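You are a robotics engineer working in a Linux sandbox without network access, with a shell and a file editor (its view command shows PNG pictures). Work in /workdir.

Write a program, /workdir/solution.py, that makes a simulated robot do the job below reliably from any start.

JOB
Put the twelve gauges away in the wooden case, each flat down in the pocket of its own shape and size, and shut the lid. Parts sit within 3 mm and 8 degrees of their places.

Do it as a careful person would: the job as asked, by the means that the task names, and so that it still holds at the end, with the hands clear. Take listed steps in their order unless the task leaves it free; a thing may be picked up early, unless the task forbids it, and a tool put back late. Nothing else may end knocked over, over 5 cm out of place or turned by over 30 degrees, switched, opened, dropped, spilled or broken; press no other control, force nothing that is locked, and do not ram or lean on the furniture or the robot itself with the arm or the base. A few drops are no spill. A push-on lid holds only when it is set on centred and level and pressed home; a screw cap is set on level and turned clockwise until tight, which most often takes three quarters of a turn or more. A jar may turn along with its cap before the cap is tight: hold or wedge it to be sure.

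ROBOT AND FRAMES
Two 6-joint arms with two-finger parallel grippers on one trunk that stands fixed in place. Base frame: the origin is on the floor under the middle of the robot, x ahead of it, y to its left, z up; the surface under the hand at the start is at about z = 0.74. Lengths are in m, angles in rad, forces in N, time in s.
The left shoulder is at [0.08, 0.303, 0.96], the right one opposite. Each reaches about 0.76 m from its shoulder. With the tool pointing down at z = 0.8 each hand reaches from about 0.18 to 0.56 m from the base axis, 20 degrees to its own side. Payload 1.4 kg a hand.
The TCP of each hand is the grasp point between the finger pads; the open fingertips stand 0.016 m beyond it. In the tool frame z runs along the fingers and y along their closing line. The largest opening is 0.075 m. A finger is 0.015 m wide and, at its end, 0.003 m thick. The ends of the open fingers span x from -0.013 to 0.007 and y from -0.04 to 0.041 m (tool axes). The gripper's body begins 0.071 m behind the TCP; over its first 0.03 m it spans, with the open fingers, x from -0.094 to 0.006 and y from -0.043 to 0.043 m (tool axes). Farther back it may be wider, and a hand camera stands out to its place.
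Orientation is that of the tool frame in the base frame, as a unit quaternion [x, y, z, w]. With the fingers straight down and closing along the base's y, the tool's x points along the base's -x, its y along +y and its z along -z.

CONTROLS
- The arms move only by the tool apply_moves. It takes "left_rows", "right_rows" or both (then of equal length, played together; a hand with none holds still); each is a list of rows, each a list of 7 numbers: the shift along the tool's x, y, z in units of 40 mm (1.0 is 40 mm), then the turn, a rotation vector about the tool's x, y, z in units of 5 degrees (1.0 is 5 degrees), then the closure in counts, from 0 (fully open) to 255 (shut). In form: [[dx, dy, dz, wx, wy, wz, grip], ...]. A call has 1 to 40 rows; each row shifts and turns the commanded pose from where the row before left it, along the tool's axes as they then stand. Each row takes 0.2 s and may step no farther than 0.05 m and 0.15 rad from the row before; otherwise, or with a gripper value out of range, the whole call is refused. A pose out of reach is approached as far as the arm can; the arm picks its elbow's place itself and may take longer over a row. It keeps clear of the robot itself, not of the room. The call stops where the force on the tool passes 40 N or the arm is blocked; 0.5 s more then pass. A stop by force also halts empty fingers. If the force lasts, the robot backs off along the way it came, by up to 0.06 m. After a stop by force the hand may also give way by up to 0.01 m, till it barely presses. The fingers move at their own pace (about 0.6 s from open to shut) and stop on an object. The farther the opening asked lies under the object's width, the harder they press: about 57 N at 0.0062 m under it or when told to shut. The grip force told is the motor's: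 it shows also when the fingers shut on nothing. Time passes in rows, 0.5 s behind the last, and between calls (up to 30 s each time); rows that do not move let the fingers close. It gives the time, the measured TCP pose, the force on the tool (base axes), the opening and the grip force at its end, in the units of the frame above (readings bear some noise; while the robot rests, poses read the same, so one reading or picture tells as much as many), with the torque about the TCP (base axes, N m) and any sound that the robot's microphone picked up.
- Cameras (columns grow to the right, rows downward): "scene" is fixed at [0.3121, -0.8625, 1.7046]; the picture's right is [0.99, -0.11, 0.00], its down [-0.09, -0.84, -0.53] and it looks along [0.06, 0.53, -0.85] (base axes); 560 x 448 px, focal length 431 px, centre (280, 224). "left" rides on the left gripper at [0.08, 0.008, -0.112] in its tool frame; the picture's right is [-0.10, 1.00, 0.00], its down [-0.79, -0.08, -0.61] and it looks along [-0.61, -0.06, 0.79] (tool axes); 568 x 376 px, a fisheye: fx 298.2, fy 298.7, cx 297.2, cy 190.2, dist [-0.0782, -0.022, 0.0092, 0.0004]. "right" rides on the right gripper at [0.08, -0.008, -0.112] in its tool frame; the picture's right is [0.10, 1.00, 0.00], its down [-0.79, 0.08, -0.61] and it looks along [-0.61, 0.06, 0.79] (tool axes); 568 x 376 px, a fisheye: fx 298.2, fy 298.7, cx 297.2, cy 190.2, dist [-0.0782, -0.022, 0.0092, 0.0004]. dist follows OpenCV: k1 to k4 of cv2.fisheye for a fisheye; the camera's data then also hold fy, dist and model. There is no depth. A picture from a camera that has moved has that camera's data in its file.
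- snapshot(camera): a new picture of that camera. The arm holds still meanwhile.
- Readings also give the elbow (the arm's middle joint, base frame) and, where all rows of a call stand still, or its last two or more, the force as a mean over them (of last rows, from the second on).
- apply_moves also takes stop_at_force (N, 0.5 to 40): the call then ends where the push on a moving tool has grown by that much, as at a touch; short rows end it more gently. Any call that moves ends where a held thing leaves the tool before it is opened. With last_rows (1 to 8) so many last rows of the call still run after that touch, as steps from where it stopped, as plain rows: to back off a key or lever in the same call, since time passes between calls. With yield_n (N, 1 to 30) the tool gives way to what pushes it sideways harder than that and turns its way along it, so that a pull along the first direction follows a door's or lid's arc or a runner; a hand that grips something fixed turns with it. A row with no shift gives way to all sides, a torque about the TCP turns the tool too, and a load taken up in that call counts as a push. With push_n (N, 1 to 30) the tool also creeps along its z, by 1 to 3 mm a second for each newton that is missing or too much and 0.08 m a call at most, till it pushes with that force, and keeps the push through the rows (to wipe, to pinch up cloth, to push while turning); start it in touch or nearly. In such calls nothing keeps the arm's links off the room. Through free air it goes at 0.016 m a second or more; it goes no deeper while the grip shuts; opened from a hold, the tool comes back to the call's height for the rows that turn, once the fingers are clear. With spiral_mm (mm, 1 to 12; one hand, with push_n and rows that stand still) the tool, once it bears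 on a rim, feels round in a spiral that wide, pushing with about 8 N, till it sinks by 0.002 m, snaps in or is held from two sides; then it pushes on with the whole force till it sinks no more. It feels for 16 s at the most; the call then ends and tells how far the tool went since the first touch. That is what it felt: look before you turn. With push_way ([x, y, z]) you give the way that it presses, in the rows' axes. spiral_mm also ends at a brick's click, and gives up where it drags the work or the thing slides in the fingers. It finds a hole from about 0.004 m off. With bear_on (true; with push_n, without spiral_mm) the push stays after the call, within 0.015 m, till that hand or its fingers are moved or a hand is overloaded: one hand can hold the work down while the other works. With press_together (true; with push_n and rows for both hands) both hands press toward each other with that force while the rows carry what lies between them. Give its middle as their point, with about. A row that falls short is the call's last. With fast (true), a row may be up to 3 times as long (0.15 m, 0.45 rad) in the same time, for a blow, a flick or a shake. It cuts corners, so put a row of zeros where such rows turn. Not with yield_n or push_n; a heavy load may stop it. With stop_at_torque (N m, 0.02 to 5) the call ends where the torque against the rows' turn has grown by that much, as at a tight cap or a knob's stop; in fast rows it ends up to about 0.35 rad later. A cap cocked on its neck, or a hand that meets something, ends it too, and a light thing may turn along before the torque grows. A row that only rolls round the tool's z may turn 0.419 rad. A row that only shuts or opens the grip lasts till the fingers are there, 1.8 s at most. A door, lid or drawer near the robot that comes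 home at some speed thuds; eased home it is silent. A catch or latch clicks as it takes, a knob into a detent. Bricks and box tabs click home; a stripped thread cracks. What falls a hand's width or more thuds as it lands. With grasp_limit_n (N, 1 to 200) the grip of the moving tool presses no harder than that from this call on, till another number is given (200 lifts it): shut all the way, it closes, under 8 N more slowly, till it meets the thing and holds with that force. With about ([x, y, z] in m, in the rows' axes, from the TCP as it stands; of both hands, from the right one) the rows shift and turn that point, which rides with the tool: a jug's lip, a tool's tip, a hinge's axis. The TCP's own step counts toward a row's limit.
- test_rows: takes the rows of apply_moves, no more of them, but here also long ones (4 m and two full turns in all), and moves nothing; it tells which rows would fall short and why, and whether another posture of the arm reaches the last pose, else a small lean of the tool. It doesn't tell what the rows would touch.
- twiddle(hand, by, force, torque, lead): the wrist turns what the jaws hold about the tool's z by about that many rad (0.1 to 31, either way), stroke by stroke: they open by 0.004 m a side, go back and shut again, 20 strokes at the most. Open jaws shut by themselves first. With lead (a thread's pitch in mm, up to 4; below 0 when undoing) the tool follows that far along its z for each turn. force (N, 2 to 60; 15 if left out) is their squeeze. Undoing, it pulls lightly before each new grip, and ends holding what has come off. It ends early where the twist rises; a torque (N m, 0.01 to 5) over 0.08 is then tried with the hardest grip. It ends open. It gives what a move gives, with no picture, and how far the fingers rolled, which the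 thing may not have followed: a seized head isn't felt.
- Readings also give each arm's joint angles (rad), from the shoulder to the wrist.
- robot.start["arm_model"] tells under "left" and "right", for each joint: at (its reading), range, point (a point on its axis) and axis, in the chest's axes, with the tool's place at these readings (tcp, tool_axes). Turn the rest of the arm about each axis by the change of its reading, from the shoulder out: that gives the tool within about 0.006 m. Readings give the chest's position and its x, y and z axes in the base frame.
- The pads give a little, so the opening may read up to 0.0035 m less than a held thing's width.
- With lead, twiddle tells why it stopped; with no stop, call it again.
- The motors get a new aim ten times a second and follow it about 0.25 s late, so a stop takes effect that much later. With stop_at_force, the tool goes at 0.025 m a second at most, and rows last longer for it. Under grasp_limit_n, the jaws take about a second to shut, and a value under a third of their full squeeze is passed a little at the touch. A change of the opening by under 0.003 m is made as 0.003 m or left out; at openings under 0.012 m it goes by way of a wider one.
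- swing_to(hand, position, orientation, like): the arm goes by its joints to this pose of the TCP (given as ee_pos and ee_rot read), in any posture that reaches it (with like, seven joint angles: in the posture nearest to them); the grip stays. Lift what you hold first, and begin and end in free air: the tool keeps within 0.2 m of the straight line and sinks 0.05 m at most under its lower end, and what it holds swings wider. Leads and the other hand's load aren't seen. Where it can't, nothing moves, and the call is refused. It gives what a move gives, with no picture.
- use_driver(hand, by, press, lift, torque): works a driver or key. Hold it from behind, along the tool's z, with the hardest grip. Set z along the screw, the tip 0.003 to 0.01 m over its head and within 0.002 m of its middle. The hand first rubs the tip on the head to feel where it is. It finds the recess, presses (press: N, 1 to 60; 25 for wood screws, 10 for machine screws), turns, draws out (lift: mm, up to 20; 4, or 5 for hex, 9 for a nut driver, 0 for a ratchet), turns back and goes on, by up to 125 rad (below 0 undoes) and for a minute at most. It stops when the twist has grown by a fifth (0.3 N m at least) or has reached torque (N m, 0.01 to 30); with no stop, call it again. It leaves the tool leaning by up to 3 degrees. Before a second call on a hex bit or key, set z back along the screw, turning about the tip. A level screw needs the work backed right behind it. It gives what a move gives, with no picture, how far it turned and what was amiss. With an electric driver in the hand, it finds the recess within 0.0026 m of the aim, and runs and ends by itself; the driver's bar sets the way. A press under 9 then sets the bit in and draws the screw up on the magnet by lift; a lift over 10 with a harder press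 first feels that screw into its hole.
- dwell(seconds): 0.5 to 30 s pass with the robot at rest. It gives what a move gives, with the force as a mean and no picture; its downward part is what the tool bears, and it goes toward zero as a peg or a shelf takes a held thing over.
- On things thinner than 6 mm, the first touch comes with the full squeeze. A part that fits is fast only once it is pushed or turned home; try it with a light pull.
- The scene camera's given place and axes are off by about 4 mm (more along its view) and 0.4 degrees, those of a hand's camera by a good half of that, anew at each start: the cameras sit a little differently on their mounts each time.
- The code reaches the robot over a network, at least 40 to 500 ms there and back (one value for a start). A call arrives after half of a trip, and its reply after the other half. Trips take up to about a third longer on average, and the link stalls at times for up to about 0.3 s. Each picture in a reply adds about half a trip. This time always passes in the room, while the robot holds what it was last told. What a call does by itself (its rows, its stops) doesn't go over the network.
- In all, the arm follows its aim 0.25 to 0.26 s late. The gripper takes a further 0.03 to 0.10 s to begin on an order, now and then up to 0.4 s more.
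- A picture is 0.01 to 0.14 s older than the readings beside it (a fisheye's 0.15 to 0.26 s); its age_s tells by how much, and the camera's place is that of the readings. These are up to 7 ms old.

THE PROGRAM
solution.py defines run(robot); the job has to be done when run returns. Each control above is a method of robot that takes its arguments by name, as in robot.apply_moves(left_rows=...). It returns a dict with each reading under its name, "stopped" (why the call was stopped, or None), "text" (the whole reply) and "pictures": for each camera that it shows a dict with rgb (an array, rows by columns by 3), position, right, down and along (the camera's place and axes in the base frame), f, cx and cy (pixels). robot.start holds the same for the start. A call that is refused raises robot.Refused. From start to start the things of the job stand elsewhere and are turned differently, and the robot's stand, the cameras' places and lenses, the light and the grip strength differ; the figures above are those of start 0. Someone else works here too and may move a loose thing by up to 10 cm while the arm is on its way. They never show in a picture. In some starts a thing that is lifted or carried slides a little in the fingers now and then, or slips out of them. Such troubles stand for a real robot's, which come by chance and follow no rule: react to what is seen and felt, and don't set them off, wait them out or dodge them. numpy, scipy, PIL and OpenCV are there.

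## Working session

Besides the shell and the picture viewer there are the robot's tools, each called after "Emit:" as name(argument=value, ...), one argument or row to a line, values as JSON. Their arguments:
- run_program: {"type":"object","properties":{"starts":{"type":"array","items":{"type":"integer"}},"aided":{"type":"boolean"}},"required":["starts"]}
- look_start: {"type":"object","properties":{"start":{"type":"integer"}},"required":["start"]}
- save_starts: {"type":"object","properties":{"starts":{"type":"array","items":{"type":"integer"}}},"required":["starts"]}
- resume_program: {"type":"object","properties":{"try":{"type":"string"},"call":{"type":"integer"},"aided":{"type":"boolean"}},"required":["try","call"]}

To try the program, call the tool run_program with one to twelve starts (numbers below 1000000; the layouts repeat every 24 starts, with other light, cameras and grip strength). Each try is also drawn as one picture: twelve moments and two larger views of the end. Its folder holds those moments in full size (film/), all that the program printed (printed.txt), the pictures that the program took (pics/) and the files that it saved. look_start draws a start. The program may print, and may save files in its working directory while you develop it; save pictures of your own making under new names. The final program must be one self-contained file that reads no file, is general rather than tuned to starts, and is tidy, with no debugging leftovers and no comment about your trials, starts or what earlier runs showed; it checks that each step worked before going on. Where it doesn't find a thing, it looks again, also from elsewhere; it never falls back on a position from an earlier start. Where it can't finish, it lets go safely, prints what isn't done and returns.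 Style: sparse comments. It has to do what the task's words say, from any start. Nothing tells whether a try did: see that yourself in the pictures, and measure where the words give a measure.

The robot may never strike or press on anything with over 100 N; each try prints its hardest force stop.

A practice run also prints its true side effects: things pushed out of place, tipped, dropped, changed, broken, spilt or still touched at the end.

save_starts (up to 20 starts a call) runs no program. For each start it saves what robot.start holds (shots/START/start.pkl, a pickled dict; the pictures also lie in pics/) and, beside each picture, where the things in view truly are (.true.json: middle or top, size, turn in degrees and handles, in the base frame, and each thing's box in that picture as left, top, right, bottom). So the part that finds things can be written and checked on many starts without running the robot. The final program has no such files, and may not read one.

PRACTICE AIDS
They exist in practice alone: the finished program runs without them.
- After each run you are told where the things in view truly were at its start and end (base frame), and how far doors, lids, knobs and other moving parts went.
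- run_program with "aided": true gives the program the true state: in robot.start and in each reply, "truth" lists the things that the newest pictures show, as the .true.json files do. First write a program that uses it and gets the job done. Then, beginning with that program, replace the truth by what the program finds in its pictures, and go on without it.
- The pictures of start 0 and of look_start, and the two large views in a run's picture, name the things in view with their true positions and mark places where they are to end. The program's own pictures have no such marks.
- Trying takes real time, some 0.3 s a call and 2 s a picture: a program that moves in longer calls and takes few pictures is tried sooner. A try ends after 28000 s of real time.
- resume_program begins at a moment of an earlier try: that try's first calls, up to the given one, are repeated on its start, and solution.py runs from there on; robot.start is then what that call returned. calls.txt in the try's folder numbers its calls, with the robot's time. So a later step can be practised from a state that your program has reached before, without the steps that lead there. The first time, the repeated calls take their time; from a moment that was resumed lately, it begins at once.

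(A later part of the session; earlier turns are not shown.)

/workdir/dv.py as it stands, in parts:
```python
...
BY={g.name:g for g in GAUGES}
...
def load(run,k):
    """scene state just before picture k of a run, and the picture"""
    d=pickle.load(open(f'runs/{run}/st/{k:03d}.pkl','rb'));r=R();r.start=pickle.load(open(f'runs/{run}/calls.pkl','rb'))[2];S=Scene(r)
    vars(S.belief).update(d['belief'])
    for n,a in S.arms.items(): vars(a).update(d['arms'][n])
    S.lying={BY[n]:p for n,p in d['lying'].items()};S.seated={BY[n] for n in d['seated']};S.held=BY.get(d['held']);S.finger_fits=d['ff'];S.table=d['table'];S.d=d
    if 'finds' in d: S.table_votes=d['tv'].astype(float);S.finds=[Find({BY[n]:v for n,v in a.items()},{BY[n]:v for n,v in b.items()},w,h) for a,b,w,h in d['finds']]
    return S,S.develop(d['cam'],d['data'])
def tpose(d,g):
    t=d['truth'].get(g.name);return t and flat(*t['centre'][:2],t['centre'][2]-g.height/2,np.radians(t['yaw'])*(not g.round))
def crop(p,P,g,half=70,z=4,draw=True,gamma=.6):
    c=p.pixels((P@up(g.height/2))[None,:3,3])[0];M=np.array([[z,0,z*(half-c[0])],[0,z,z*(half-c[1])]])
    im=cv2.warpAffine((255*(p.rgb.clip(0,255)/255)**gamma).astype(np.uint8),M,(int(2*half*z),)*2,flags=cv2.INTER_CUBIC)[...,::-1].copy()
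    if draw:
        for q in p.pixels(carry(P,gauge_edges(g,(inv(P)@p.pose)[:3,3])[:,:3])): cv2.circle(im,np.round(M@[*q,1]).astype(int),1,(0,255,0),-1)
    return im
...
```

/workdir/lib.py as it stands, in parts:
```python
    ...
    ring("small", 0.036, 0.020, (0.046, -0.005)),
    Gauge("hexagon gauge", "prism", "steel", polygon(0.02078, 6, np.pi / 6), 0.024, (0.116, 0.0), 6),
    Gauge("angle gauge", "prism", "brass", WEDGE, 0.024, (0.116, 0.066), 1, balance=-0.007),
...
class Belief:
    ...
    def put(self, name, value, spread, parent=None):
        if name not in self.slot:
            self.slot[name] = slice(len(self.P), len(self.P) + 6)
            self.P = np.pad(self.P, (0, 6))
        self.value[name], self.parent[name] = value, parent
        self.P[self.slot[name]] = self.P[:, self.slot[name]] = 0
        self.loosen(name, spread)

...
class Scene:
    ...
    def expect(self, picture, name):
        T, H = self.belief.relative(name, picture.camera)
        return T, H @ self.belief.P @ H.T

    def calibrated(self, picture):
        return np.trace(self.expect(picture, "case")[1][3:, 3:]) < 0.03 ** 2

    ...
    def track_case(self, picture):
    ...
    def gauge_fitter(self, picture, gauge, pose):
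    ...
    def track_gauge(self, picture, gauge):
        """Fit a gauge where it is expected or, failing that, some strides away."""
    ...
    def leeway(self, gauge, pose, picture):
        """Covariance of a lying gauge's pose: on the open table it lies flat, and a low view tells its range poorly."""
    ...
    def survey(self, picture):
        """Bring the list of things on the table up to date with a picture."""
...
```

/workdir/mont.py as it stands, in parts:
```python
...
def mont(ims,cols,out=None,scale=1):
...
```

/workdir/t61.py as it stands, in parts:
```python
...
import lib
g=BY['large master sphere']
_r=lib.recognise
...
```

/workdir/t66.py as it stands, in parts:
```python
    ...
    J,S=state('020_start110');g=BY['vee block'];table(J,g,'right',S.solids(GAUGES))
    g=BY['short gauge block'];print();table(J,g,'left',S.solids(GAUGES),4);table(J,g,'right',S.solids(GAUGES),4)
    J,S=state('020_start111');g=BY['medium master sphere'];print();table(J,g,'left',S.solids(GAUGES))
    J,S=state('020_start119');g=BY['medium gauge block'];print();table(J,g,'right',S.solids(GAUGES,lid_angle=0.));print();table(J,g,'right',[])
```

View /workdir/v/m.png

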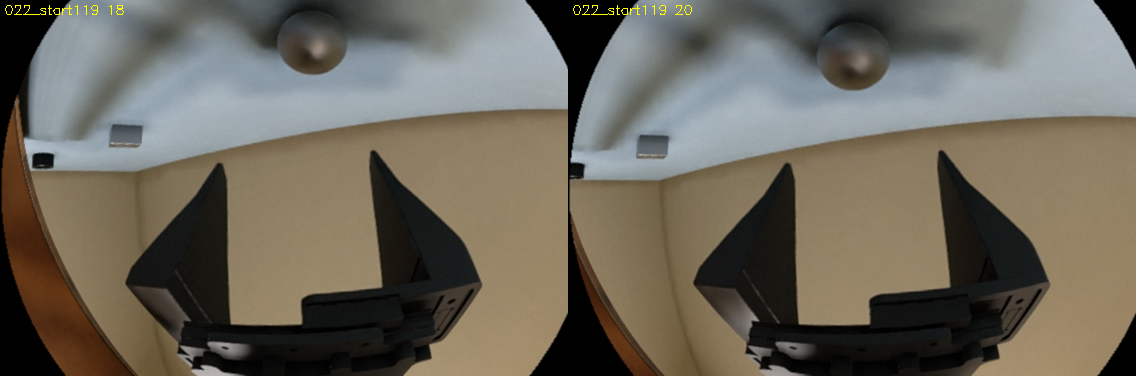

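```bash
cd /workdir && cat src/d_vision.py | sed -n 1,400p
```

```text
# ---------------------------------------------------------------- pictures

TABLE_COLOUR = np.array([160, 172, 180], np.float32)
# z, back edge and thickness of a finger at its sections
FINGER = ((0.015, -0.004, 0.003), (-0.011, -0.023, 0.0075), (-0.048, -0.049, 0.023), (-0.064, -0.058, 0.0255))


def hand_hulls(side, opening):
    half = opening / 2
    sections = [corners((back, half, z), (0.006, half + thick, z)) for z, back, thick in FINGER]
    finger = [np.vstack(pair) for pair in zip(sections, sections[1:])]
    rack = corners((-0.03, half - 0.033, -0.074), (0.006, half + 0.025, -0.064)) * [1, side, 1]
    body = corners((-0.04, -0.043, -0.11), (-0.001, 0.043, -0.07))
    return finger + [part * [1, -1, 1] for part in finger] + [rack, body]


def camera_pose(data):
    T = shift(*data["position"])
    T[:3, :3] = Rotation.from_matrix(np.array([data["right"], data["down"], data["along"]]).T).as_matrix()
    return T


def sample(image, pixels):
    table = pixels.reshape(len(pixels), -1, 2).astype(np.float32)
    return cv2.remap(image, table, None, cv2.INTER_LINEAR).reshape(pixels.shape[:-1] + image.shape[2:])


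def disc(radius):
    return cv2.getStructuringElement(cv2.MORPH_ELLIPSE, (2 * radius + 1, 2 * radius + 1))


def is_felt(c):
    return (c[..., 0] > 2.1 * c[..., 1] + 3) & (c[..., 1] - c[..., 2] < 0.1 * c[..., 0] + 2)


def is_table(c):
    r, g, b = np.moveaxis(c / TABLE_COLOUR, -1, 0)
    return (b > 0.87 * r) & (b > 0.92 * g) & (r + b > 1.83 * g) & (g > 0.4)


class Picture:
    def __init__(self, camera, data):
        self.camera = camera
        self.rgb = data["rgb"].astype(np.float32)
        self.focal = np.array([data["f"], data.get("fy", data["f"])])
        self.centre = np.array([data["cx"], data["cy"]]) - 0.5
        self.dist = data.get("dist")
        self.pose = camera_pose(data)
        rows, columns = np.indices(self.rgb.shape[:2])
        self.clear = np.zeros(rows.shape, np.uint8)
        self.clear[2:-2, 2:-2] = 1
        if self.dist is not None:
            self.clear[np.hypot(columns - self.centre[0], rows - self.centre[1]) > 0.955 * data["f"]] = 0

    def edges(self):
        return edge_maps(self)

    def bend(self, angle):
        if self.dist is None:
            return np.tan(np.minimum(angle, 1.3))
        return angle * np.polyval([*self.dist[::-1], 1], np.minimum(angle, 1.4) ** 2)

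    def project(self, points):
        across = norm(points[..., :2]) + 1e-12
        scale = self.bend(np.arctan2(across, points[..., 2])) / across
        return points[..., :2] * scale[..., None] * self.focal + self.centre

    def pixels(self, points):
        return self.project(carry(inv(self.pose), points))

    def ground(self, pixels, height):
        """Where the rays through pixels meet a level plane."""
        across = (pixels - self.centre) / self.focal
        angles = np.linspace(0, 1.3, 400)
        angle = np.interp(norm(across), self.bend(angles), angles)[..., None]
        rays = np.concatenate([unit(across) * np.sin(angle), np.cos(angle)], -1) @ self.pose[:3, :3].T
        return self.pose[:3, 3] + rays * (height - self.pose[2, 3]) / np.minimum(rays[..., 2:], -1e-3)

    def balance(self):
        """Take out cast and exposure, going by the pale table top ahead of the robot."""
        pixels = self.pixels(np.stack(grid(np.arange(0.22, 0.8, 0.01), np.arange(-0.55, 0.5, 0.01), TABLE), -1))[None]
        colours = sample(cv2.blur(self.rgb, (5, 5)), pixels)[sample(self.clear, pixels) > 0]
        colours = colours[(colours[:, 2] > 0.7 * colours[:, 0]) & (colours[:, 2] > 60)]
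        if len(colours) > 100:
            self.rgb *= TABLE_COLOUR / np.median(colours[colours[:, 2] >= np.median(colours[:, 2])], 0)

    def without(self, hulls, margin=3):
        """Mask of the clear pixels outside the given convex bodies."""
        hidden = np.zeros_like(self.clear)
        for hull in hulls:
            local = carry(inv(self.pose), hull)
            local = local[local[:, 2] > -0.3 * norm(local)]
            if len(local) > 2:
                cv2.fillConvexPoly(hidden, cv2.convexHull(self.project(local).round().astype(np.int32)), 1)
        return self.clear & (1 - cv2.dilate(hidden, disc(margin)))


# ---------------------------------------------------------------- edge models
# A row holds a piece's middle, half its span, the colour step from its left to its right (zero: any) and a weight.

ANY, TO_LIGHT, TO_FELT = np.array([[0, 0, 0], [0.4, 0.4, 0.4], [1, -0.7, 0]])
TO_WOOD, TO_TABLE, TO_FRAME = np.array([[-0.3, 1, 0], [-0.3, 0, 1], [0.6, -0.4, -0.8]])


def pieces(starts, ends, length, step=ANY, weights=1.0):
    counts = np.maximum(np.round(norm(ends - starts) / length), 1).astype(int) * (np.asarray(weights) > 0)
    which = np.repeat(np.arange(len(starts)), counts)
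    span = (ends - starts)[which] / counts[which, None]
    place = np.arange(len(which)) - (np.cumsum(counts) - counts)[which] + 0.5
    return np.c_[starts[which] + place[:, None] * span, 0.42 * span, np.tile(step, (len(which), 1)),
                 np.broadcast_to(weights, len(starts))[which]]


def raised(outline, z):
    return np.c_[outline, np.full(len(outline), z)]


def loop(outline, z, length, step=ANY, weights=1.0):
    return pieces(raised(outline, z), raised(np.roll(outline, -1, 0), z), length, step, weights)


def widened(outline, by):
    after = normals_of(outline)
    before = np.roll(after, 1, 0)
    return outline + by * (before + after) / (1 + np.sum(before * after, 1))[:, None]


def open_hand_edges(side):
    inner = [[-36.8, 38.6, -24], [-28.6, 38.6, -10], [-11.3, 38.6, 14]]
    outer = [[6, 41.1, 12], [6, 45.15, -11], [6, 52.15, -28], [6, 58.9, -44]]
    rack, heel = [[6, 11.5, -63.8], [6, 25.5, -63.8]], [[0, 66, -60], [-20, 66, -60]]
    body = [[-1, 1, -70.7], [-1, 21, -70.7]]
    lines = [(np.array(line) * [1, s, 1])[::s] / 1000
             for s, more in ((side, [rack]), (-side, [heel, body])) for line in [inner, outer] + more]
    return np.vstack([pieces(line[1:], line[:-1], 0.003, TO_LIGHT, 0.3) for line in lines])


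LABELS = np.array([
    [-116.38, -85.03, 7.29, 5.66], [-103.31, -85.53, 13.65, 4.45], [-30.65, -85.06, 16.32, 5.61],
    [-12.42, -85.52, 14.29, 4.47], [36.53, -85.08, 6.24, 5.78], [49.42, -85.52, 14.31, 4.5],
    [115.86, -84.92, 14.73, 6.13], [-112.46, -39.03, 37.9, 5.57], [-26.15, -33.63, 28.93, 5.55],
    [45.83, -28.05, 29.04, 5.6], [115.95, -26.24, 36.82, 5.58], [-112.39, 43.79, 38.67, 4.84],
    [-36.2, 47.28, 38.73, 5.74], [36.02, 50.46, 38.9, 5.73], [114.02, 48.94, 36.14, 5.95]]) / 1000
FELT = rectangle(0.31284, 0.19234)


def pocket_outline(gauge):
    outline = gauge.outline * (0.89 if gauge.shape == "ball" else 1.0)
    return widened(outline, PLAY - 0.00005) * (1.006 if gauge.round else 1.0) + gauge.pocket


FELT_EDGES = loop(FELT, -0.0001, 0.012, TO_WOOD)
INSERT_EDGES = np.vstack(
    [loop(pocket_outline(gauge), INSERT, 0.008, TO_FELT) for gauge in GAUGES]
    + [loop(polygon(gauge.bore - 0.0027, 14)[::-1] + gauge.pocket, INSERT, 0.008, TO_FELT)
       for gauge in GAUGES if gauge.bore]
    + [loop(rectangle(*box[2:])[::-1] + box[:2], -0.0013, 0.01, TO_WOOD, 0.5) for box in LABELS])


def case_edges(eye):
    outline = rectangle(0.3298, 0.2098)
    facing = np.sum(normals_of(outline) * (eye[:2] - outline), 1) > 0
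    return np.vstack([FELT_EDGES, INSERT_EDGES, loop(outline, -0.0005, 0.012, TO_TABLE, ~facing * [1, 1, 0, 1]),
                      loop(rectangle(0.329, 0.209), -0.0293, 0.012, TO_TABLE, 0.3 * facing)])


def prism_edges(outline, low, high, eye, length, smooth=False):
    """Outline pieces count in full, those between two visible faces by half."""
    squareness = np.sum(normals_of(outline) * (eye[:2] - outline), 1) / norm(eye)
    facing, plain = squareness > 0, squareness > 0.12
    parts = [loop(outline, z, length, ANY, np.where(facing, 0.5 * plain, 1) if seen else 1.0 * facing)
             for z, seen in ((high, eye[2] > high), (low, eye[2] < low))]
    upright = (facing != np.roll(facing, 1)) + (0 if smooth else 0.5) * (plain & np.roll(plain, 1))
    return np.vstack(parts + [pieces(raised(outline, low), raised(outline, high), length, ANY, upright)])


def gauge_edges(gauge, eye):
    if gauge.shape == "ball":
        sight = eye - [0, 0, gauge.radius]
        near = gauge.radius / norm(sight)
        across = unit(np.cross(sight, [0.01, 0.02, 1]))
        axes = np.array([across, np.cross(unit(sight), across), unit(sight)])
        rim = gauge.radius * (raised(polygon(1.003 * np.sqrt(1 - near ** 2), 32), near) @ axes + [0, 0, 1])
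        return pieces(rim, np.roll(rim, -1, 0), 1.0)
    outline = widened(gauge.outline, -BEVEL) * (1.006 if gauge.round else 1)
    edges = prism_edges(outline, BEVEL, gauge.height - BEVEL, eye, 0.006, gauge.round)
    if gauge.shape == "vee":
        groove = np.array([[[x, y, 0.028], [x, 0, 0.0172]] for x in (-0.022, 0.022) for y in (-0.011, 0.011)])
        open_to_eye = eye[2] - 0.0172 > np.sign(groove[:, 0, 1]) * eye[1]
        edges = np.vstack([edges[(edges[:, 2] < 0.027) | (np.abs(edges[:, 1]) > 0.011)],
                           pieces(groove[:, 0], groove[:, 1], 0.006, ANY, 0.7 * open_to_eye)])
    if gauge.bore:
        bore = polygon(1.006 * gauge.bore, 24)
        through = norm(bore + (eye[:2] - bore) * gauge.height / eye[2]) < gauge.bore - 0.002
        edges = np.vstack([edges, loop(bore, gauge.height, 1.0, ANY, 0.5), loop(bore, 0, 1.0, ANY, 0.7 * through)])
    return edges


def edges_above(gauge, pose, height, eye):
    edges = gauge_edges(gauge, eye)
    return edges[carry(pose, edges[:, :3])[:, 2] > height]


BALL = np.vstack([raised(polygon(np.cos(angle), 12), np.sin(angle)) for angle in np.arange(-3, 4) / 2])


def gauge_hull(gauge):
    if gauge.shape == "ball":
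        return gauge.radius * (BALL + [0, 0, 1])
    return np.vstack([raised(gauge.outline, 0), raised(gauge.outline, gauge.height)])


def lid_edges(eye_if_shut, eye):
    """The outline of the frame, of its window and of its tab; of a shut lid only the top stands out."""
    shut = norm(unit(eye) - unit(eye_if_shut)) < 0.05
    parts = [] if shut else [prism_edges(rectangle(0.05, 0.017) - [0, 0.2205], 0.011, 0.017, eye, 0.01)]
    for size, sense in (((0.33, 0.21), -1), ((0.313, 0.193), 1)):
        outline = rectangle(*size) - [0, 0.107]
        wall_seen = sense * np.sum(normals_of(outline) * (eye[:2] - outline), 1) < 0
        for z, face_seen in [(0.04, eye[2] > 0.04)] + ([] if shut else [(0.0, eye[2] < 0)]):
            parts.append(loop(outline, z, 0.012, ANY, 0.7 * (wall_seen & face_seen)))
            edges = loop(outline, z, 0.012, sense * np.sign(eye[2] - z) * TO_FRAME, 1.0 * (wall_seen != face_seen))
            other_face = edges[:, :3] + (eye - edges[:, :3]) * (0.04 - 2 * z) / (eye[2] - z)
            parts.append(edges[(sense < 0) | (inset(outline, other_face) > 0)])
    return np.vstack(parts)


def lid_hulls():
    outline = raised(rectangle(0.321, 0.201) - [0, 0.107], 0.02)
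    rails = pieces(outline, np.roll(outline, -1, 0), 0.055)
    halves = np.abs(rails[:, 3:6]) * 1.2 + [0.0045, 0.0045, 0.02]
    return [corners(at - half, at + half) for at, half in zip(rails[:, :3], halves)] + [corners(*TAB_BOX)]


# ---------------------------------------------------------------- fitting

def edge_frames(picture, T, edges):
    """Pixels, normals and half spans of pieces, and how each moves along its normal with the pose."""
    points = edges[:, :3]
    pixels = picture.project(carry(T, points + 1e-5 * np.eye(4, 3)[:, None]))
    slopes = (pixels[:3] - pixels[3]) / 1e-5
    spans = np.einsum("kni,nk->ni", slopes, edges[:, 3:6])
    normals = unit(spans)[:, ::-1] * [-1, 1]
    pull = np.einsum("kni,ni->nk", slopes, normals)
    return pixels[3], normals, spans, np.c_[pull, np.cross(points, pull)]


def find_steps(picture, mask, edges, pixels, normals, spans, reach):
    """For each piece: how far off the best colour step lies, how clear it is, and whether it could be seen."""
    offsets = np.arange(-reach - 2, reach + 2.01, 0.5)
    across = pixels[:, None] + offsets[:, None] * normals[:, None]
    spots = across[:, :, None] + np.linspace(-1, 1, 7)[:, None] * spans[:, None, None]
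    colour = sample(picture.rgb, spots).mean(2)
    free = sample(mask, spots[:, 4:-4, ::3]).min(2) > 0
    change = colour[:, 4:] - colour[:, :-4]
    rise = np.where(edges[:, 6:9].any(1)[:, None], np.einsum("nkc,nc->nk", change, edges[:, 6:9]),
                    0.6 * norm(2 * change - change.mean(2, keepdims=True)))
    peak = rise[:, 2:-2]
    strength = peak / (3 + 0.05 * colour[:, 4:-4].max(2)) * ((peak >= rise[:, 1:-3]) & (peak > rise[:, 3:-1]) & free)
    best = np.argmax(np.minimum(strength, 3 + 0.1 * strength) * (strength > 0.8)
                     * np.exp(-(offsets[4:-4] / reach) ** 2), 1)
    rows = np.arange(len(edges))
    before, at, after = (rise[rows, best + k] for k in (1, 2, 3))
    clarity = np.clip((strength[rows, best] - 0.8) / 1.5, 0, 1)
    found = offsets[best + 4] + 0.25 * (before - after) / np.minimum(before - 2 * at + after, -1e-6)
    visible = free[:, free.shape[1] // 2]
    return found * (clarity > 0), clarity * visible, visible


@dataclass
class Fit:
    deviation: np.ndarray
    root: np.ndarray
    evidence: np.ndarray
    matched: float
    visible: float

    @property
    def share(self):
        return self.matched / max(self.visible, 1e-9)

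    @property
    def score(self):
        return self.matched - 0.35 * self.visible


def by_score(candidate):
    return candidate.score


def fit_edges(picture, mask, model, T, prior, reaches, deviation=np.zeros(6)):
    """Move a model, expected at T in the camera with covariance `prior`, onto the picture's edges."""
    stiffness = np.linalg.inv(prior + 1e-12 * np.eye(6))
    for reach in reaches:
        now = T @ from_vector(deviation)
        edges = model(inv(now)[:3, 3])
        if not len(edges):
            return Fit(deviation, np.zeros((6, 6)), np.zeros(6), 0.0, 0.0)
        pixels, normals, spans, J = edge_frames(picture, now, edges)
        found, clarity, visible = find_steps(picture, mask, edges, pixels, normals, spans, reach)
        step = np.zeros(6)
        for tolerance in reach * np.array([0.8, 0.5, 0.35, 0.3, 0.3]):
            weights = 2 * clarity * edges[:, 9] / (1 + ((found - J @ step) / tolerance) ** 2) ** 2
            information = J.T @ (J * weights[:, None])
            step = np.linalg.solve(information + stiffness, J.T @ (weights * found) - stiffness @ deviation)
        deviation = to_vector(from_vector(deviation) @ from_vector(step))
    misses = found - J @ step
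    root = np.linalg.cholesky(information + 1e-3 * np.eye(6)).T
    evidence = root @ deviation + np.linalg.solve(root.T, J.T @ (weights * misses))
    return Fit(deviation, root, evidence, np.sum(edges[:, 9] * (clarity > 0.1) * (np.abs(misses) < 1.0)),
               np.sum(edges[:, 9] * visible))


def felt_votes(picture, mask):
    """+1 on the red insert, below zero on what cannot be it, 0 where the view is blocked."""
    smooth = cv2.GaussianBlur(picture.rgb, (0, 0), 1)
    felt = cv2.morphologyEx(is_felt(smooth).astype(np.uint8), cv2.MORPH_OPEN, disc(1))
    felt = cv2.morphologyEx(felt, cv2.MORPH_CLOSE, disc(7)) > 0
    return (np.where(felt, 1, np.where(is_table(smooth), -1, -0.4)) * mask).astype(np.float32)


def fit_felt(picture, votes, T, prior, deviation):
    """Rough pose of the case from the border of the red region."""
    stiffness = np.linalg.inv(prior + 1e-12 * np.eye(6))
    for reach in (60, 40, 25, 14):
        pixels, normals, _, J = edge_frames(picture, T @ from_vector(deviation), FELT_EDGES)
        offsets = np.arange(-reach, reach + 1)
        profile = sample(votes, pixels[:, None] + offsets[:, None] * normals[:, None])
        best, rows = np.clip(np.argmax(np.cumsum(profile, 1), 1), 4, 2 * reach - 4), np.arange(len(J))
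        sure = (profile[rows, best - 2] > 0.5) & (profile[rows, best + 2] < -0.2) & (profile[rows, best + 4] < -0.2)
        step = np.zeros(6)
        for tolerance in reach * np.array([1, 0.5, 0.25, 0.15]):
            weights = 0.1 * sure / (1 + ((offsets[best] - J @ step) / tolerance) ** 2) ** 2
            step = np.linalg.solve(J.T @ (J * weights[:, None]) + stiffness,
                                   J.T @ (weights * offsets[best]) - stiffness @ deviation)
        deviation = to_vector(from_vector(deviation) @ from_vector(step))
    return deviation


CELL = 0.005
FLOOR = np.stack(np.meshgrid(np.arange(0.0, 1.1, CELL), np.arange(-1.0, 1.0, CELL), indexing="ij"), -1)


def seen_from_above(picture, image, height):
    return sample(image, picture.pixels(np.dstack([FLOOR, np.full(FLOOR.shape[:2], height)])))


def guess_case(votes):
    """Pose of the case, but for a half turn, from votes on the plane of its rim."""
    best = -np.inf, None
    cells = np.stack(np.meshgrid(*[np.arange(-40, 41) * CELL] * 2, indexing="ij"), -1)
    for yaw in np.radians(np.arange(0, 180, 4)):
        inside = np.all(np.abs(cells @ rot(2, yaw)[:2, :2]) < FELT[2], -1).astype(np.float32)
        score = cv2.filter2D(votes, -1, inside, borderType=cv2.BORDER_CONSTANT)
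        if score.max() > best[0]:
            best = score.max(), flat(*FLOOR.reshape(-1, 2)[score.argmax()], RIM, yaw)
    return best[1]
```

```bash
cd /workdir && cat > t70.py <<'EOF'
from dv import *
CASES=[('022_start119',18,'medium master sphere'),('022_start119',20,'medium master sphere'),('022_start119',69,'hexagon gauge'),('022_start119',90,'large master sphere'),('022_start134',85,'short gauge block'),('022_start135',31,'medium master sphere'),('022_start143',16,'medium master sphere'),('022_start91',37,'medium gauge block')]
ims=[]
for run,k,n in CASES:
    S,p=load(run,k);g=BY[n];planned=S.lying[g].copy()
    S.track_case(p);cal=S.calibrated(p);S.survey(p)
    found=S.lying.get(g)
    S.belief.put('gauge',found,S.leeway(g,found,p))
    a=crop(p,found,g,half=70,z=2)
    pose, prior = S.belief.pose("gauge"), S.expect(p, "gauge")[1]
    f=S.gauge_fitter(p,g,pose)(prior,(5,3,2,1.5))
    ok=S.track_gauge(p,g)
    print(run,k,n,'cal',cal,'moved',(found-planned)[:3,3]*1e3,'err',(found-tpose(S.d,g))[:3,3]*1e3,'sd',np.sqrt(np.diag(prior))*1e3,ok,'%.2f'%f.share,f.visible)
    ims.append(a)
mont(ims,4,'v/m.png')
EOF
python3 t70.py
```

```text
022_start119 18 medium master sphere cal True moved [0. 0. 0.] err [12.  10.9  0.5] sd [ 8.4  7.2  6.5  6.8 14.3  7.5] False 0.03 32.0
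022_start119 20 medium master sphere cal True moved [0. 0. 0.] err [18.6 10.1  0.5] sd [ 8.   6.4  5.2  5.3 10.   4.5] False 0.12 32.0
022_start119 69 hexagon gauge cal True moved [-0.1  0.   0. ] err [-11.3  16.    0. ] sd [  5.5   4.6   1.1   1.9   5.8 100.1] False 0.18 31.0
022_start119 90 large master sphere cal True moved [  3.5   4.1 -10. ] err [  2.7  20.  -11.7] sd [4.3 4.1 0.8 2.2 1.8 1.9] False 0.34 32.0
022_start134 85 short gauge block cal True moved [12.1 -8.5  0. ] err [ 5.3 -0.4  0. ] sd [  5.1   4.4   1.2   6.4   8.7 100.2] False 0.50 26.0
022_start135 31 medium master sphere cal True moved [ 1. -1.  0.] err [ 1.9 -1.6  0.5] sd [8.4 6.2 1.2 1.7 4.9 3.2] False 0.25 32.0
022_start143 16 medium master sphere cal True moved [0. 0. 0.] err [13.   9.2  0.5] sd [ 8.1  7.6  7.2  7.2 14.9  7.5] False 0.09 32.0
022_start91 37 medium gauge block cal True moved [-0.1 -0.   0. ] err [26.3 46.4  0. ] sd [  4.2   6.3   0.5   1.7   1.2 100. ] False 0.12 33.5
```

View /workdir/v/m.png

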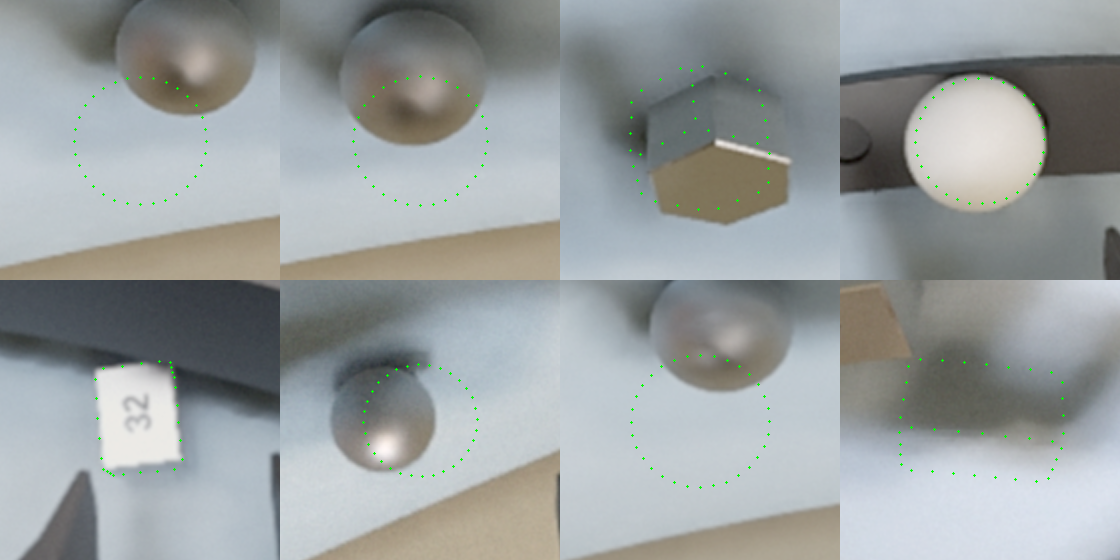

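```bash
cd /workdir && ./seg.sh 022_start135 247 315 '  seek' | cut -c1-330; sed -n 1,400p src/f_arm.py
```

```text
 settle 0.2
247 30: fit case 159/168 [0.2 0.8 0.1 2.5 0.3 -0.5] SITS small master sphere 0.94 32 [0.1 0.6 0 0 0.1 -0 ] [0.4 0.6 -0.1] == medium master sphere left tilt 0 cost 7.0 None cpu 40 mem 158/2456 extra 1 !mgb 17mm 0deg ends [30.8 59.8] ends [58.3 30.6] settle 1.2 settle 0.1
261 31: fit left 24/26 [-0 -0 0 0.7 -0.7 -0.4] fit case 109/183 [4.3 4.7 9.3 6 -16.9 4.8] TROUBLE the medium master sphere is not to be seen @<lambda>>stow>transfer>pick>take ends [36.8 35.7] settle 0.1
266 32: fit case 78/94 [2.6 -3.1 0.8 -1.5 -0.7 -6.1] == seek medium master sphere False ends [34.5 50.7] settle 0.2
270 33: == seek medium master sphere False == medium master sphere left tilt 0 cost 7.9 None cpu 43 mem 194/2257 extra 1 !mgb 17mm 0deg !mms 22mm 0deg ends [50.6 29 ] settle 0.4
275 34: fit gauge 31/32 [27.4 -3.9 -5.7 1.7 10.6 0.2] settle 0.1
282 35: fit gauge 31/32 [13 -2.9 -2.5 -2.1 6 2.5] miss [-10.3 0.4 5.6 3.9 39.9 -4.4] settle 0.1
288 36: fit gauge 31/32 [4.9 -1.5 -1.4 0.4 2.3 0.2] miss [-3.3 -0.3 5.2 4.6 88.7 -1.1] settle 6.7 settle 0.1
295 37: fit gauge 30/32 [4.9 -1.6 -1.5 0.4 1.7 0.2] miss [4.3 1.5 2.4 8.5 118.5 2.3] settle 0.1
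300 38: fit gauge 29/32 [1.5 -0.6 -1.3 0.3 1.9 -0 ] miss [6.9 0.5 3.3 11 133 -3.4] settle 0.1
305 39: fit gauge 31/32 [1.9 -0.2 -0.9 0.4 0.6 0.5] miss [3.7 3.7 4.6 -0.4 121.3 4.9] settle 0.0
310 40: fit gauge 31/32 [-0.2 -0.1 -1.1 0.2 2.2 -0.1] miss [12.8 -1.1 2.6 19 161.8 -5.3] TROUBLE the hand does not get to its place @<lambda>>stow>transfer>pick>take>close_in == large ring gauge right tilt -16 cost 2.3 None cpu 45 mem 195/2333 extra 1 !mgb 17mm 0deg !mms 22mm 0deg ends [13.9 59.8]
# ---------------------------------------------------------------- moving an arm

ROW_UNITS = np.repeat([0.04, np.radians(5)], 3)
ROW_GRAIN = np.repeat([0.0001, 0.001], 3)
FRICTION = np.array([0.006, 0.0075, 0.011, 0.0055, 0.0096, 0.007])
LOAD_FRICTION = np.array([0, 0.0015, 0, 0, 0, 0])
DROOP = np.array([0, 0.0004, 0.0006, 0, 0, 0])
STIFFNESS = np.array([80, 80, 80, 10, 10, 10])
RUN_UP = np.array([0.01, 0.015, 0.015, 0.02, 0.022, 0.02])
WRIST_LEAD = np.array([0, 0, 0, 1.0, 1.0, 1.0])
USUAL_TORQUE = gravity_torque(np.array([0, 0.7, 1.3, 0.9, 0, 0]))
MARGIN = 0.025


def joint_line(a, b, step=0.025):
    return np.linspace(a, b, int(np.max(np.abs(b - a) * [1, 1, 1, 0.6, 0.5, 0.3]) / step) + 2)


def between(marks, values, at):
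    return np.stack([np.interp(at, marks, column) for column in values.T], -1)


def effort(side, a, b):
    reach = norm(forward(side, a)[..., :3, 3] - forward(side, b)[..., :3, 3])
    return reach + 0.12 * norm(a - b)


def waypoints(side, ends, count):
    """Joint angles worth passing through: just off either end, raised above them, and at random between."""
    poses = forward(side, ends)
    exits = [move for d in (0.025, 0.05, 0.09, 0.15) for move in (up(d) @ poses, poses @ up(-d))]
    folded = np.array([PARKED[side], [0, -0.6, 1.7, 1.2, 0, 0], [0, -0.3, 1.3, 1.3, 0, 0], [0, 0.1, 0.9, 1.3, 0, 0]])
    lifted = [end + share * (folded - end) * [0, 1, 1, 1, 1, 0] for end in ends for share in (0.3, 0.6, 1)]
    mixed = ends[0] + RANDOM.uniform(-0.3, 1.3, (count, 1)).clip(0, 1) * (ends[1] - ends[0])
    mixed += RANDOM.random((count, 1)) ** 2 * (RANDOM.choice(folded, count) - mixed) * [0, 1, 1, 1, 1, 0]
    mixed += RANDOM.normal(0, 1, (count, 6)) * RANDOM.uniform(0.03, 0.4, (count, 1))
    return np.vstack([inverse(side, np.vstack(exits)), *lifted, mixed])


def find_path(space, limits, start, goal):
    """A short chain of free joint-space lines; the margin narrows only toward its two ends."""
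    side, ends = space.side, np.array([start, goal])
    places, room = forward(side, ends)[:, :3, 3], np.minimum(space.headroom(ends), MARGIN)
    room = room - 0.3 * np.abs(room) - 0.0005

    def free(a, b, margin):
        q = joint_line(a, b)
        away = np.maximum(norm(forward(side, q)[:, None, :3, 3] - places) - 0.02, 0)
        return np.all(space.headroom(q) >= np.minimum(margin, (room + 6 * margin * away).min(1)))

    if free(start, goal, MARGIN):
        return ends[1:]
    for count, margin in ((40, MARGIN), (150, MARGIN / 2), (300, MARGIN / 4)):
        nodes = np.clip(waypoints(side, ends, count), *limits)
        nodes = np.vstack([ends, nodes[space.headroom(nodes) > max(room.min(), 0.004)]])
        costs = effort(side, nodes[:, None], nodes[None]) + 0.03 + 6 * np.maximum(MARGIN - space.headroom(nodes), 0)
        checked = set()
        for _ in range(count + 100):
            before = dijkstra(costs, indices=0, return_predecessors=True)[1]
            if before[1] < 0:
                break
            chain = [1]
            while chain[0]:
                chain.insert(0, before[chain[0]])
            for a, b in sorted(zip(chain, chain[1:]), key=min):
                if (a, b) not in checked and not free(nodes[a], nodes[b], margin):
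                    costs[:, [a, b]] += 0.15
                    costs[a, b] = costs[b, a] = np.inf
                    break
                checked.add((a, b))
            else:
                return nodes[chain[1:]]
    raise Trouble("no free way for the arm")


class Arm:
    """Takes true joint angles and allows for reading errors, friction and the slow wrist."""

    def __init__(self, robot, name, belief):
        self.robot, self.name, self.side, self.belief = robot, name, SIDES[name], belief
        self.camera = name + " camera"
        self.note(robot.start)
        self.wanted, self.command = self.reading, forward(self.side, self.reading)
        self.asked_opening, self.run_up = self.opening, None

    def note(self, reply):
        T = shift(*reply[self.name + "_ee_pos"])
        T[:3, :3] = Rotation.from_quat(reply[self.name + "_ee_rot"]).as_matrix()
        self.belief.read(self.name, inverse(self.side, T))
        self.opening = reply[self.name + "_opening"]

    @property
    def reading(self):
        return self.belief.reading[self.name]

    @property
    def q(self):
        return self.belief.joints(self.name)

    @property
    def pose(self):
        return self.belief.pose(self.name)

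    @property
    def aimed(self):
        """Where the last move should have ended, by what is known now."""
        return forward(self.side, self.q + self.wanted - self.reading)

    @property
    def usual_error(self):
        value = self.belief.value
        return value[self.name, "offset"] + value[self.name, "sag"] * USUAL_TORQUE

    @property
    def limits(self):
        return JOINT_LOW + np.maximum(self.usual_error, -0.04), JOINT_HIGH + np.minimum(self.usual_error, 0.04)

    def reaches(self, q, slack=0.0):
        low, high = self.limits
        return np.all((q > low - slack) & (q < high + slack), -1)

    def solve(self, pose):
        """Joint angles for a pose; at the joints' limits the tool keeps its place and leans instead."""
        if np.ndim(pose) > 2:
            return np.array([self.solve(one) for one in pose])
        low, high = self.limits + np.outer([-1, 1], JOINT_SLACK)
        q = inverse(self.side, pose)
        if self.reaches(q, JOINT_SLACK):
            return q
        nearest = least_squares(lambda q: to_vector(inv(pose) @ forward(self.side, q)) * np.repeat([1000, 25], 3),
                                np.clip(q, low, high), bounds=(low, high), max_nfev=25)
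        if norm(nearest.fun) > 6:
            raise Trouble("out of reach")
        return nearest.x

    def send(self, commands):
        """Play commanded joint angles as rows, which the robot takes in steps of 0.1 mm."""
        commands = np.vstack([inverse(self.side, self.command), np.clip(commands, *JOINT_STOPS)])
        poses = forward(self.side, commands)
        steps = to_vector(inv(poses[:-1]) @ poses[1:])
        counts = np.maximum(norm(steps[:, :3]) / 0.048, norm(steps[:, 3:]) / 0.144).astype(int) + 1
        rows, grip = [], round(np.clip(255 * (1 - self.asked_opening / WIDE), 0, 255))
        for pose in forward(self.side, between(np.r_[0, np.cumsum(counts)], commands, np.arange(counts.sum()) + 1)):
            step = np.round(to_vector(inv(self.command) @ pose) / ROW_GRAIN) * ROW_GRAIN
            self.command = self.command @ from_vector(step)
            rows.append([*(step / ROW_UNITS).tolist(), grip])
        for first in range(0, len(rows), 40):
            reply = self.robot.apply_moves(**{self.name + "_rows": rows[first:first + 40]})
            self.note(reply)
            if reply["stopped"] or "out of reach" in reply["text"]:
                self.hold_here()
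                raise Trouble(reply["stopped"] or "out of reach")

    def settle(self):
        for _ in range(8):
            before = forward(self.side, self.reading)
            self.note(self.robot.dwell(seconds=0.5))
            log('    settle', norm((forward(self.side, self.reading) - before)[:3, 3]).round(4) * 1e3)
            if norm((forward(self.side, self.reading) - before)[:3, 3]) < 0.0005:
                return

    def hold_here(self):
        """Let the arm rest where it is, which also makes its commanded pose known."""
        self.wanted = q = self.reading
        self.command, s = forward(self.side, q), -self.side
        like = [s * q[0], q[1], 0.0, q[2], q[3], s * q[4] + np.pi / 2, s * q[5]]
        with contextlib.suppress(self.robot.Refused):
            self.note(self.robot.swing_to(
                hand=self.name, position=self.command[:3, 3].tolist(), like=[float(angle) for angle in like],
                orientation=Rotation.from_matrix(self.command[:3, :3]).as_quat().tolist()))

    def commands(self, path, pace, space=None, heading=None):
        """Commands that take the arm along a path of joint angles, gently at its ends and where space is tight."""
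        dense = np.vstack([joint_line(a, b, 0.05) for a, b in zip(path, path[1:])])
        if space:
            gaps = space.clearance(dense)
            pace = np.clip(np.minimum(gaps[:-1], gaps[1:]) / 0.07, 0.15, pace)
        poses = forward(self.side, dense)
        steps = to_vector(inv(poses[:-1]) @ poses[1:])
        lengths = np.max([norm(steps[:, :3]) / 0.042, norm(steps[:, 3:]) / 0.125,
                          np.abs(np.diff(dense, axis=0)).max(1) / 0.16], 0)
        durations = np.maximum(lengths / np.maximum(pace, 0.25), norm(steps[:, :3]) / 0.042 / pace)
        marks = np.r_[0, np.cumsum(durations + 1e-9)]
        count = int(marks[-1] + min(marks[-1], 2.5)) + 1
        speeds = np.minimum(np.minimum(np.arange(count) + 1, 0.8 * (count - np.arange(count))), 3)
        rows = between(marks, dense, np.r_[0, np.cumsum(speeds)] * marks[-1] / speeds.sum())
        moves = np.diff(rows, axis=0)
        headings = [self.belief.heading[self.name]]
        for move in moves:
            headings.append(np.where(np.abs(move) > 0.0005 / count, np.sign(move), headings[-1]))
        headings = np.array(headings[1:] if heading is None else [heading] * count)
        wanted = rows[1:] - self.belief.error(self.name, rows[1:] - self.q + self.reading, headings)
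        torques = gravity_torque(wanted)
        commands = wanted + headings * (FRICTION + LOAD_FRICTION * np.abs(torques)) - DROOP * torques
        commands += self.belief.exerted(self.name, wanted) / STIFFNESS
        self.belief.heading[self.name], self.wanted = headings[-1], wanted[-1]
        return np.vstack([commands + WRIST_LEAD * moves, commands[-1]])

    def follow(self, path, pace=1.0):
        self.send(self.commands([self.q, *path], pace))

    def slide(self, goal, pace=0.3):
        start = self.pose
        turn = to_vector(inv(start) @ goal) * [0, 0, 0, 1, 1, 1]
        self.follow(self.solve([shift(*(u * (goal - start)[:3, 3])) @ start @ from_vector(u * turn)
                                for u in np.arange(1, 7) / 6]), pace)

    def approach(self, goal, away, beyond=0.0, pace=0.03):
        """Come to a pose with a run-up on every joint, so that friction acts alike each time."""
        offsets = np.r_[1, 0.003 / norm(away), 0, -beyond / 2 / norm(away), -beyond / norm(away)]
        q = self.solve(shift(*np.outer(away, offsets)) @ goal)
        if self.run_up is None:
            self.run_up = np.where(q[2] - q[1] < -1e-4, -1, 1)
        way = self.run_up
        q[0] -= way * np.maximum(RUN_UP - way * (q[1] - q[0]), 0)
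        rise = max(unit(away) @ (away + (goal - self.pose)[:3, 3]) - 0.006, 0)
        lifted = self.solve(shift(*unit(away) * rise) @ self.pose)
        self.send(np.vstack([self.commands([self.q, lifted, q[0]], 0.25), self.commands(q, pace, heading=way)]))

    def push_on(self, move):
        """Carry the command further, whether or not the tool has kept up with it."""
        step = self.solve(move @ self.pose) - self.solve(self.pose)
        self.wanted = self.wanted + step
        self.send(inverse(self.side, self.command) + np.outer(np.arange(1, 8).clip(0, 5) / 5, step))

    def travel(self, space, goal, pace=1.0):
        self.run_up = None
        log('    ends', space.clearance(np.array([self.q, goal])) * 1e3)
        self.send(self.commands([self.q, *find_path(space, self.limits, self.q, goal)], pace, space))

    def exert(self, force=(0, 0, 0)):
        self.belief.force[self.name] = np.array(force, float)

    def jaws(self, opening):
        self.asked_opening = min(opening, WIDE)
        for _ in range(2):
            with contextlib.suppress(Trouble):
                return self.send([inverse(self.side, self.command)] * 2)
```

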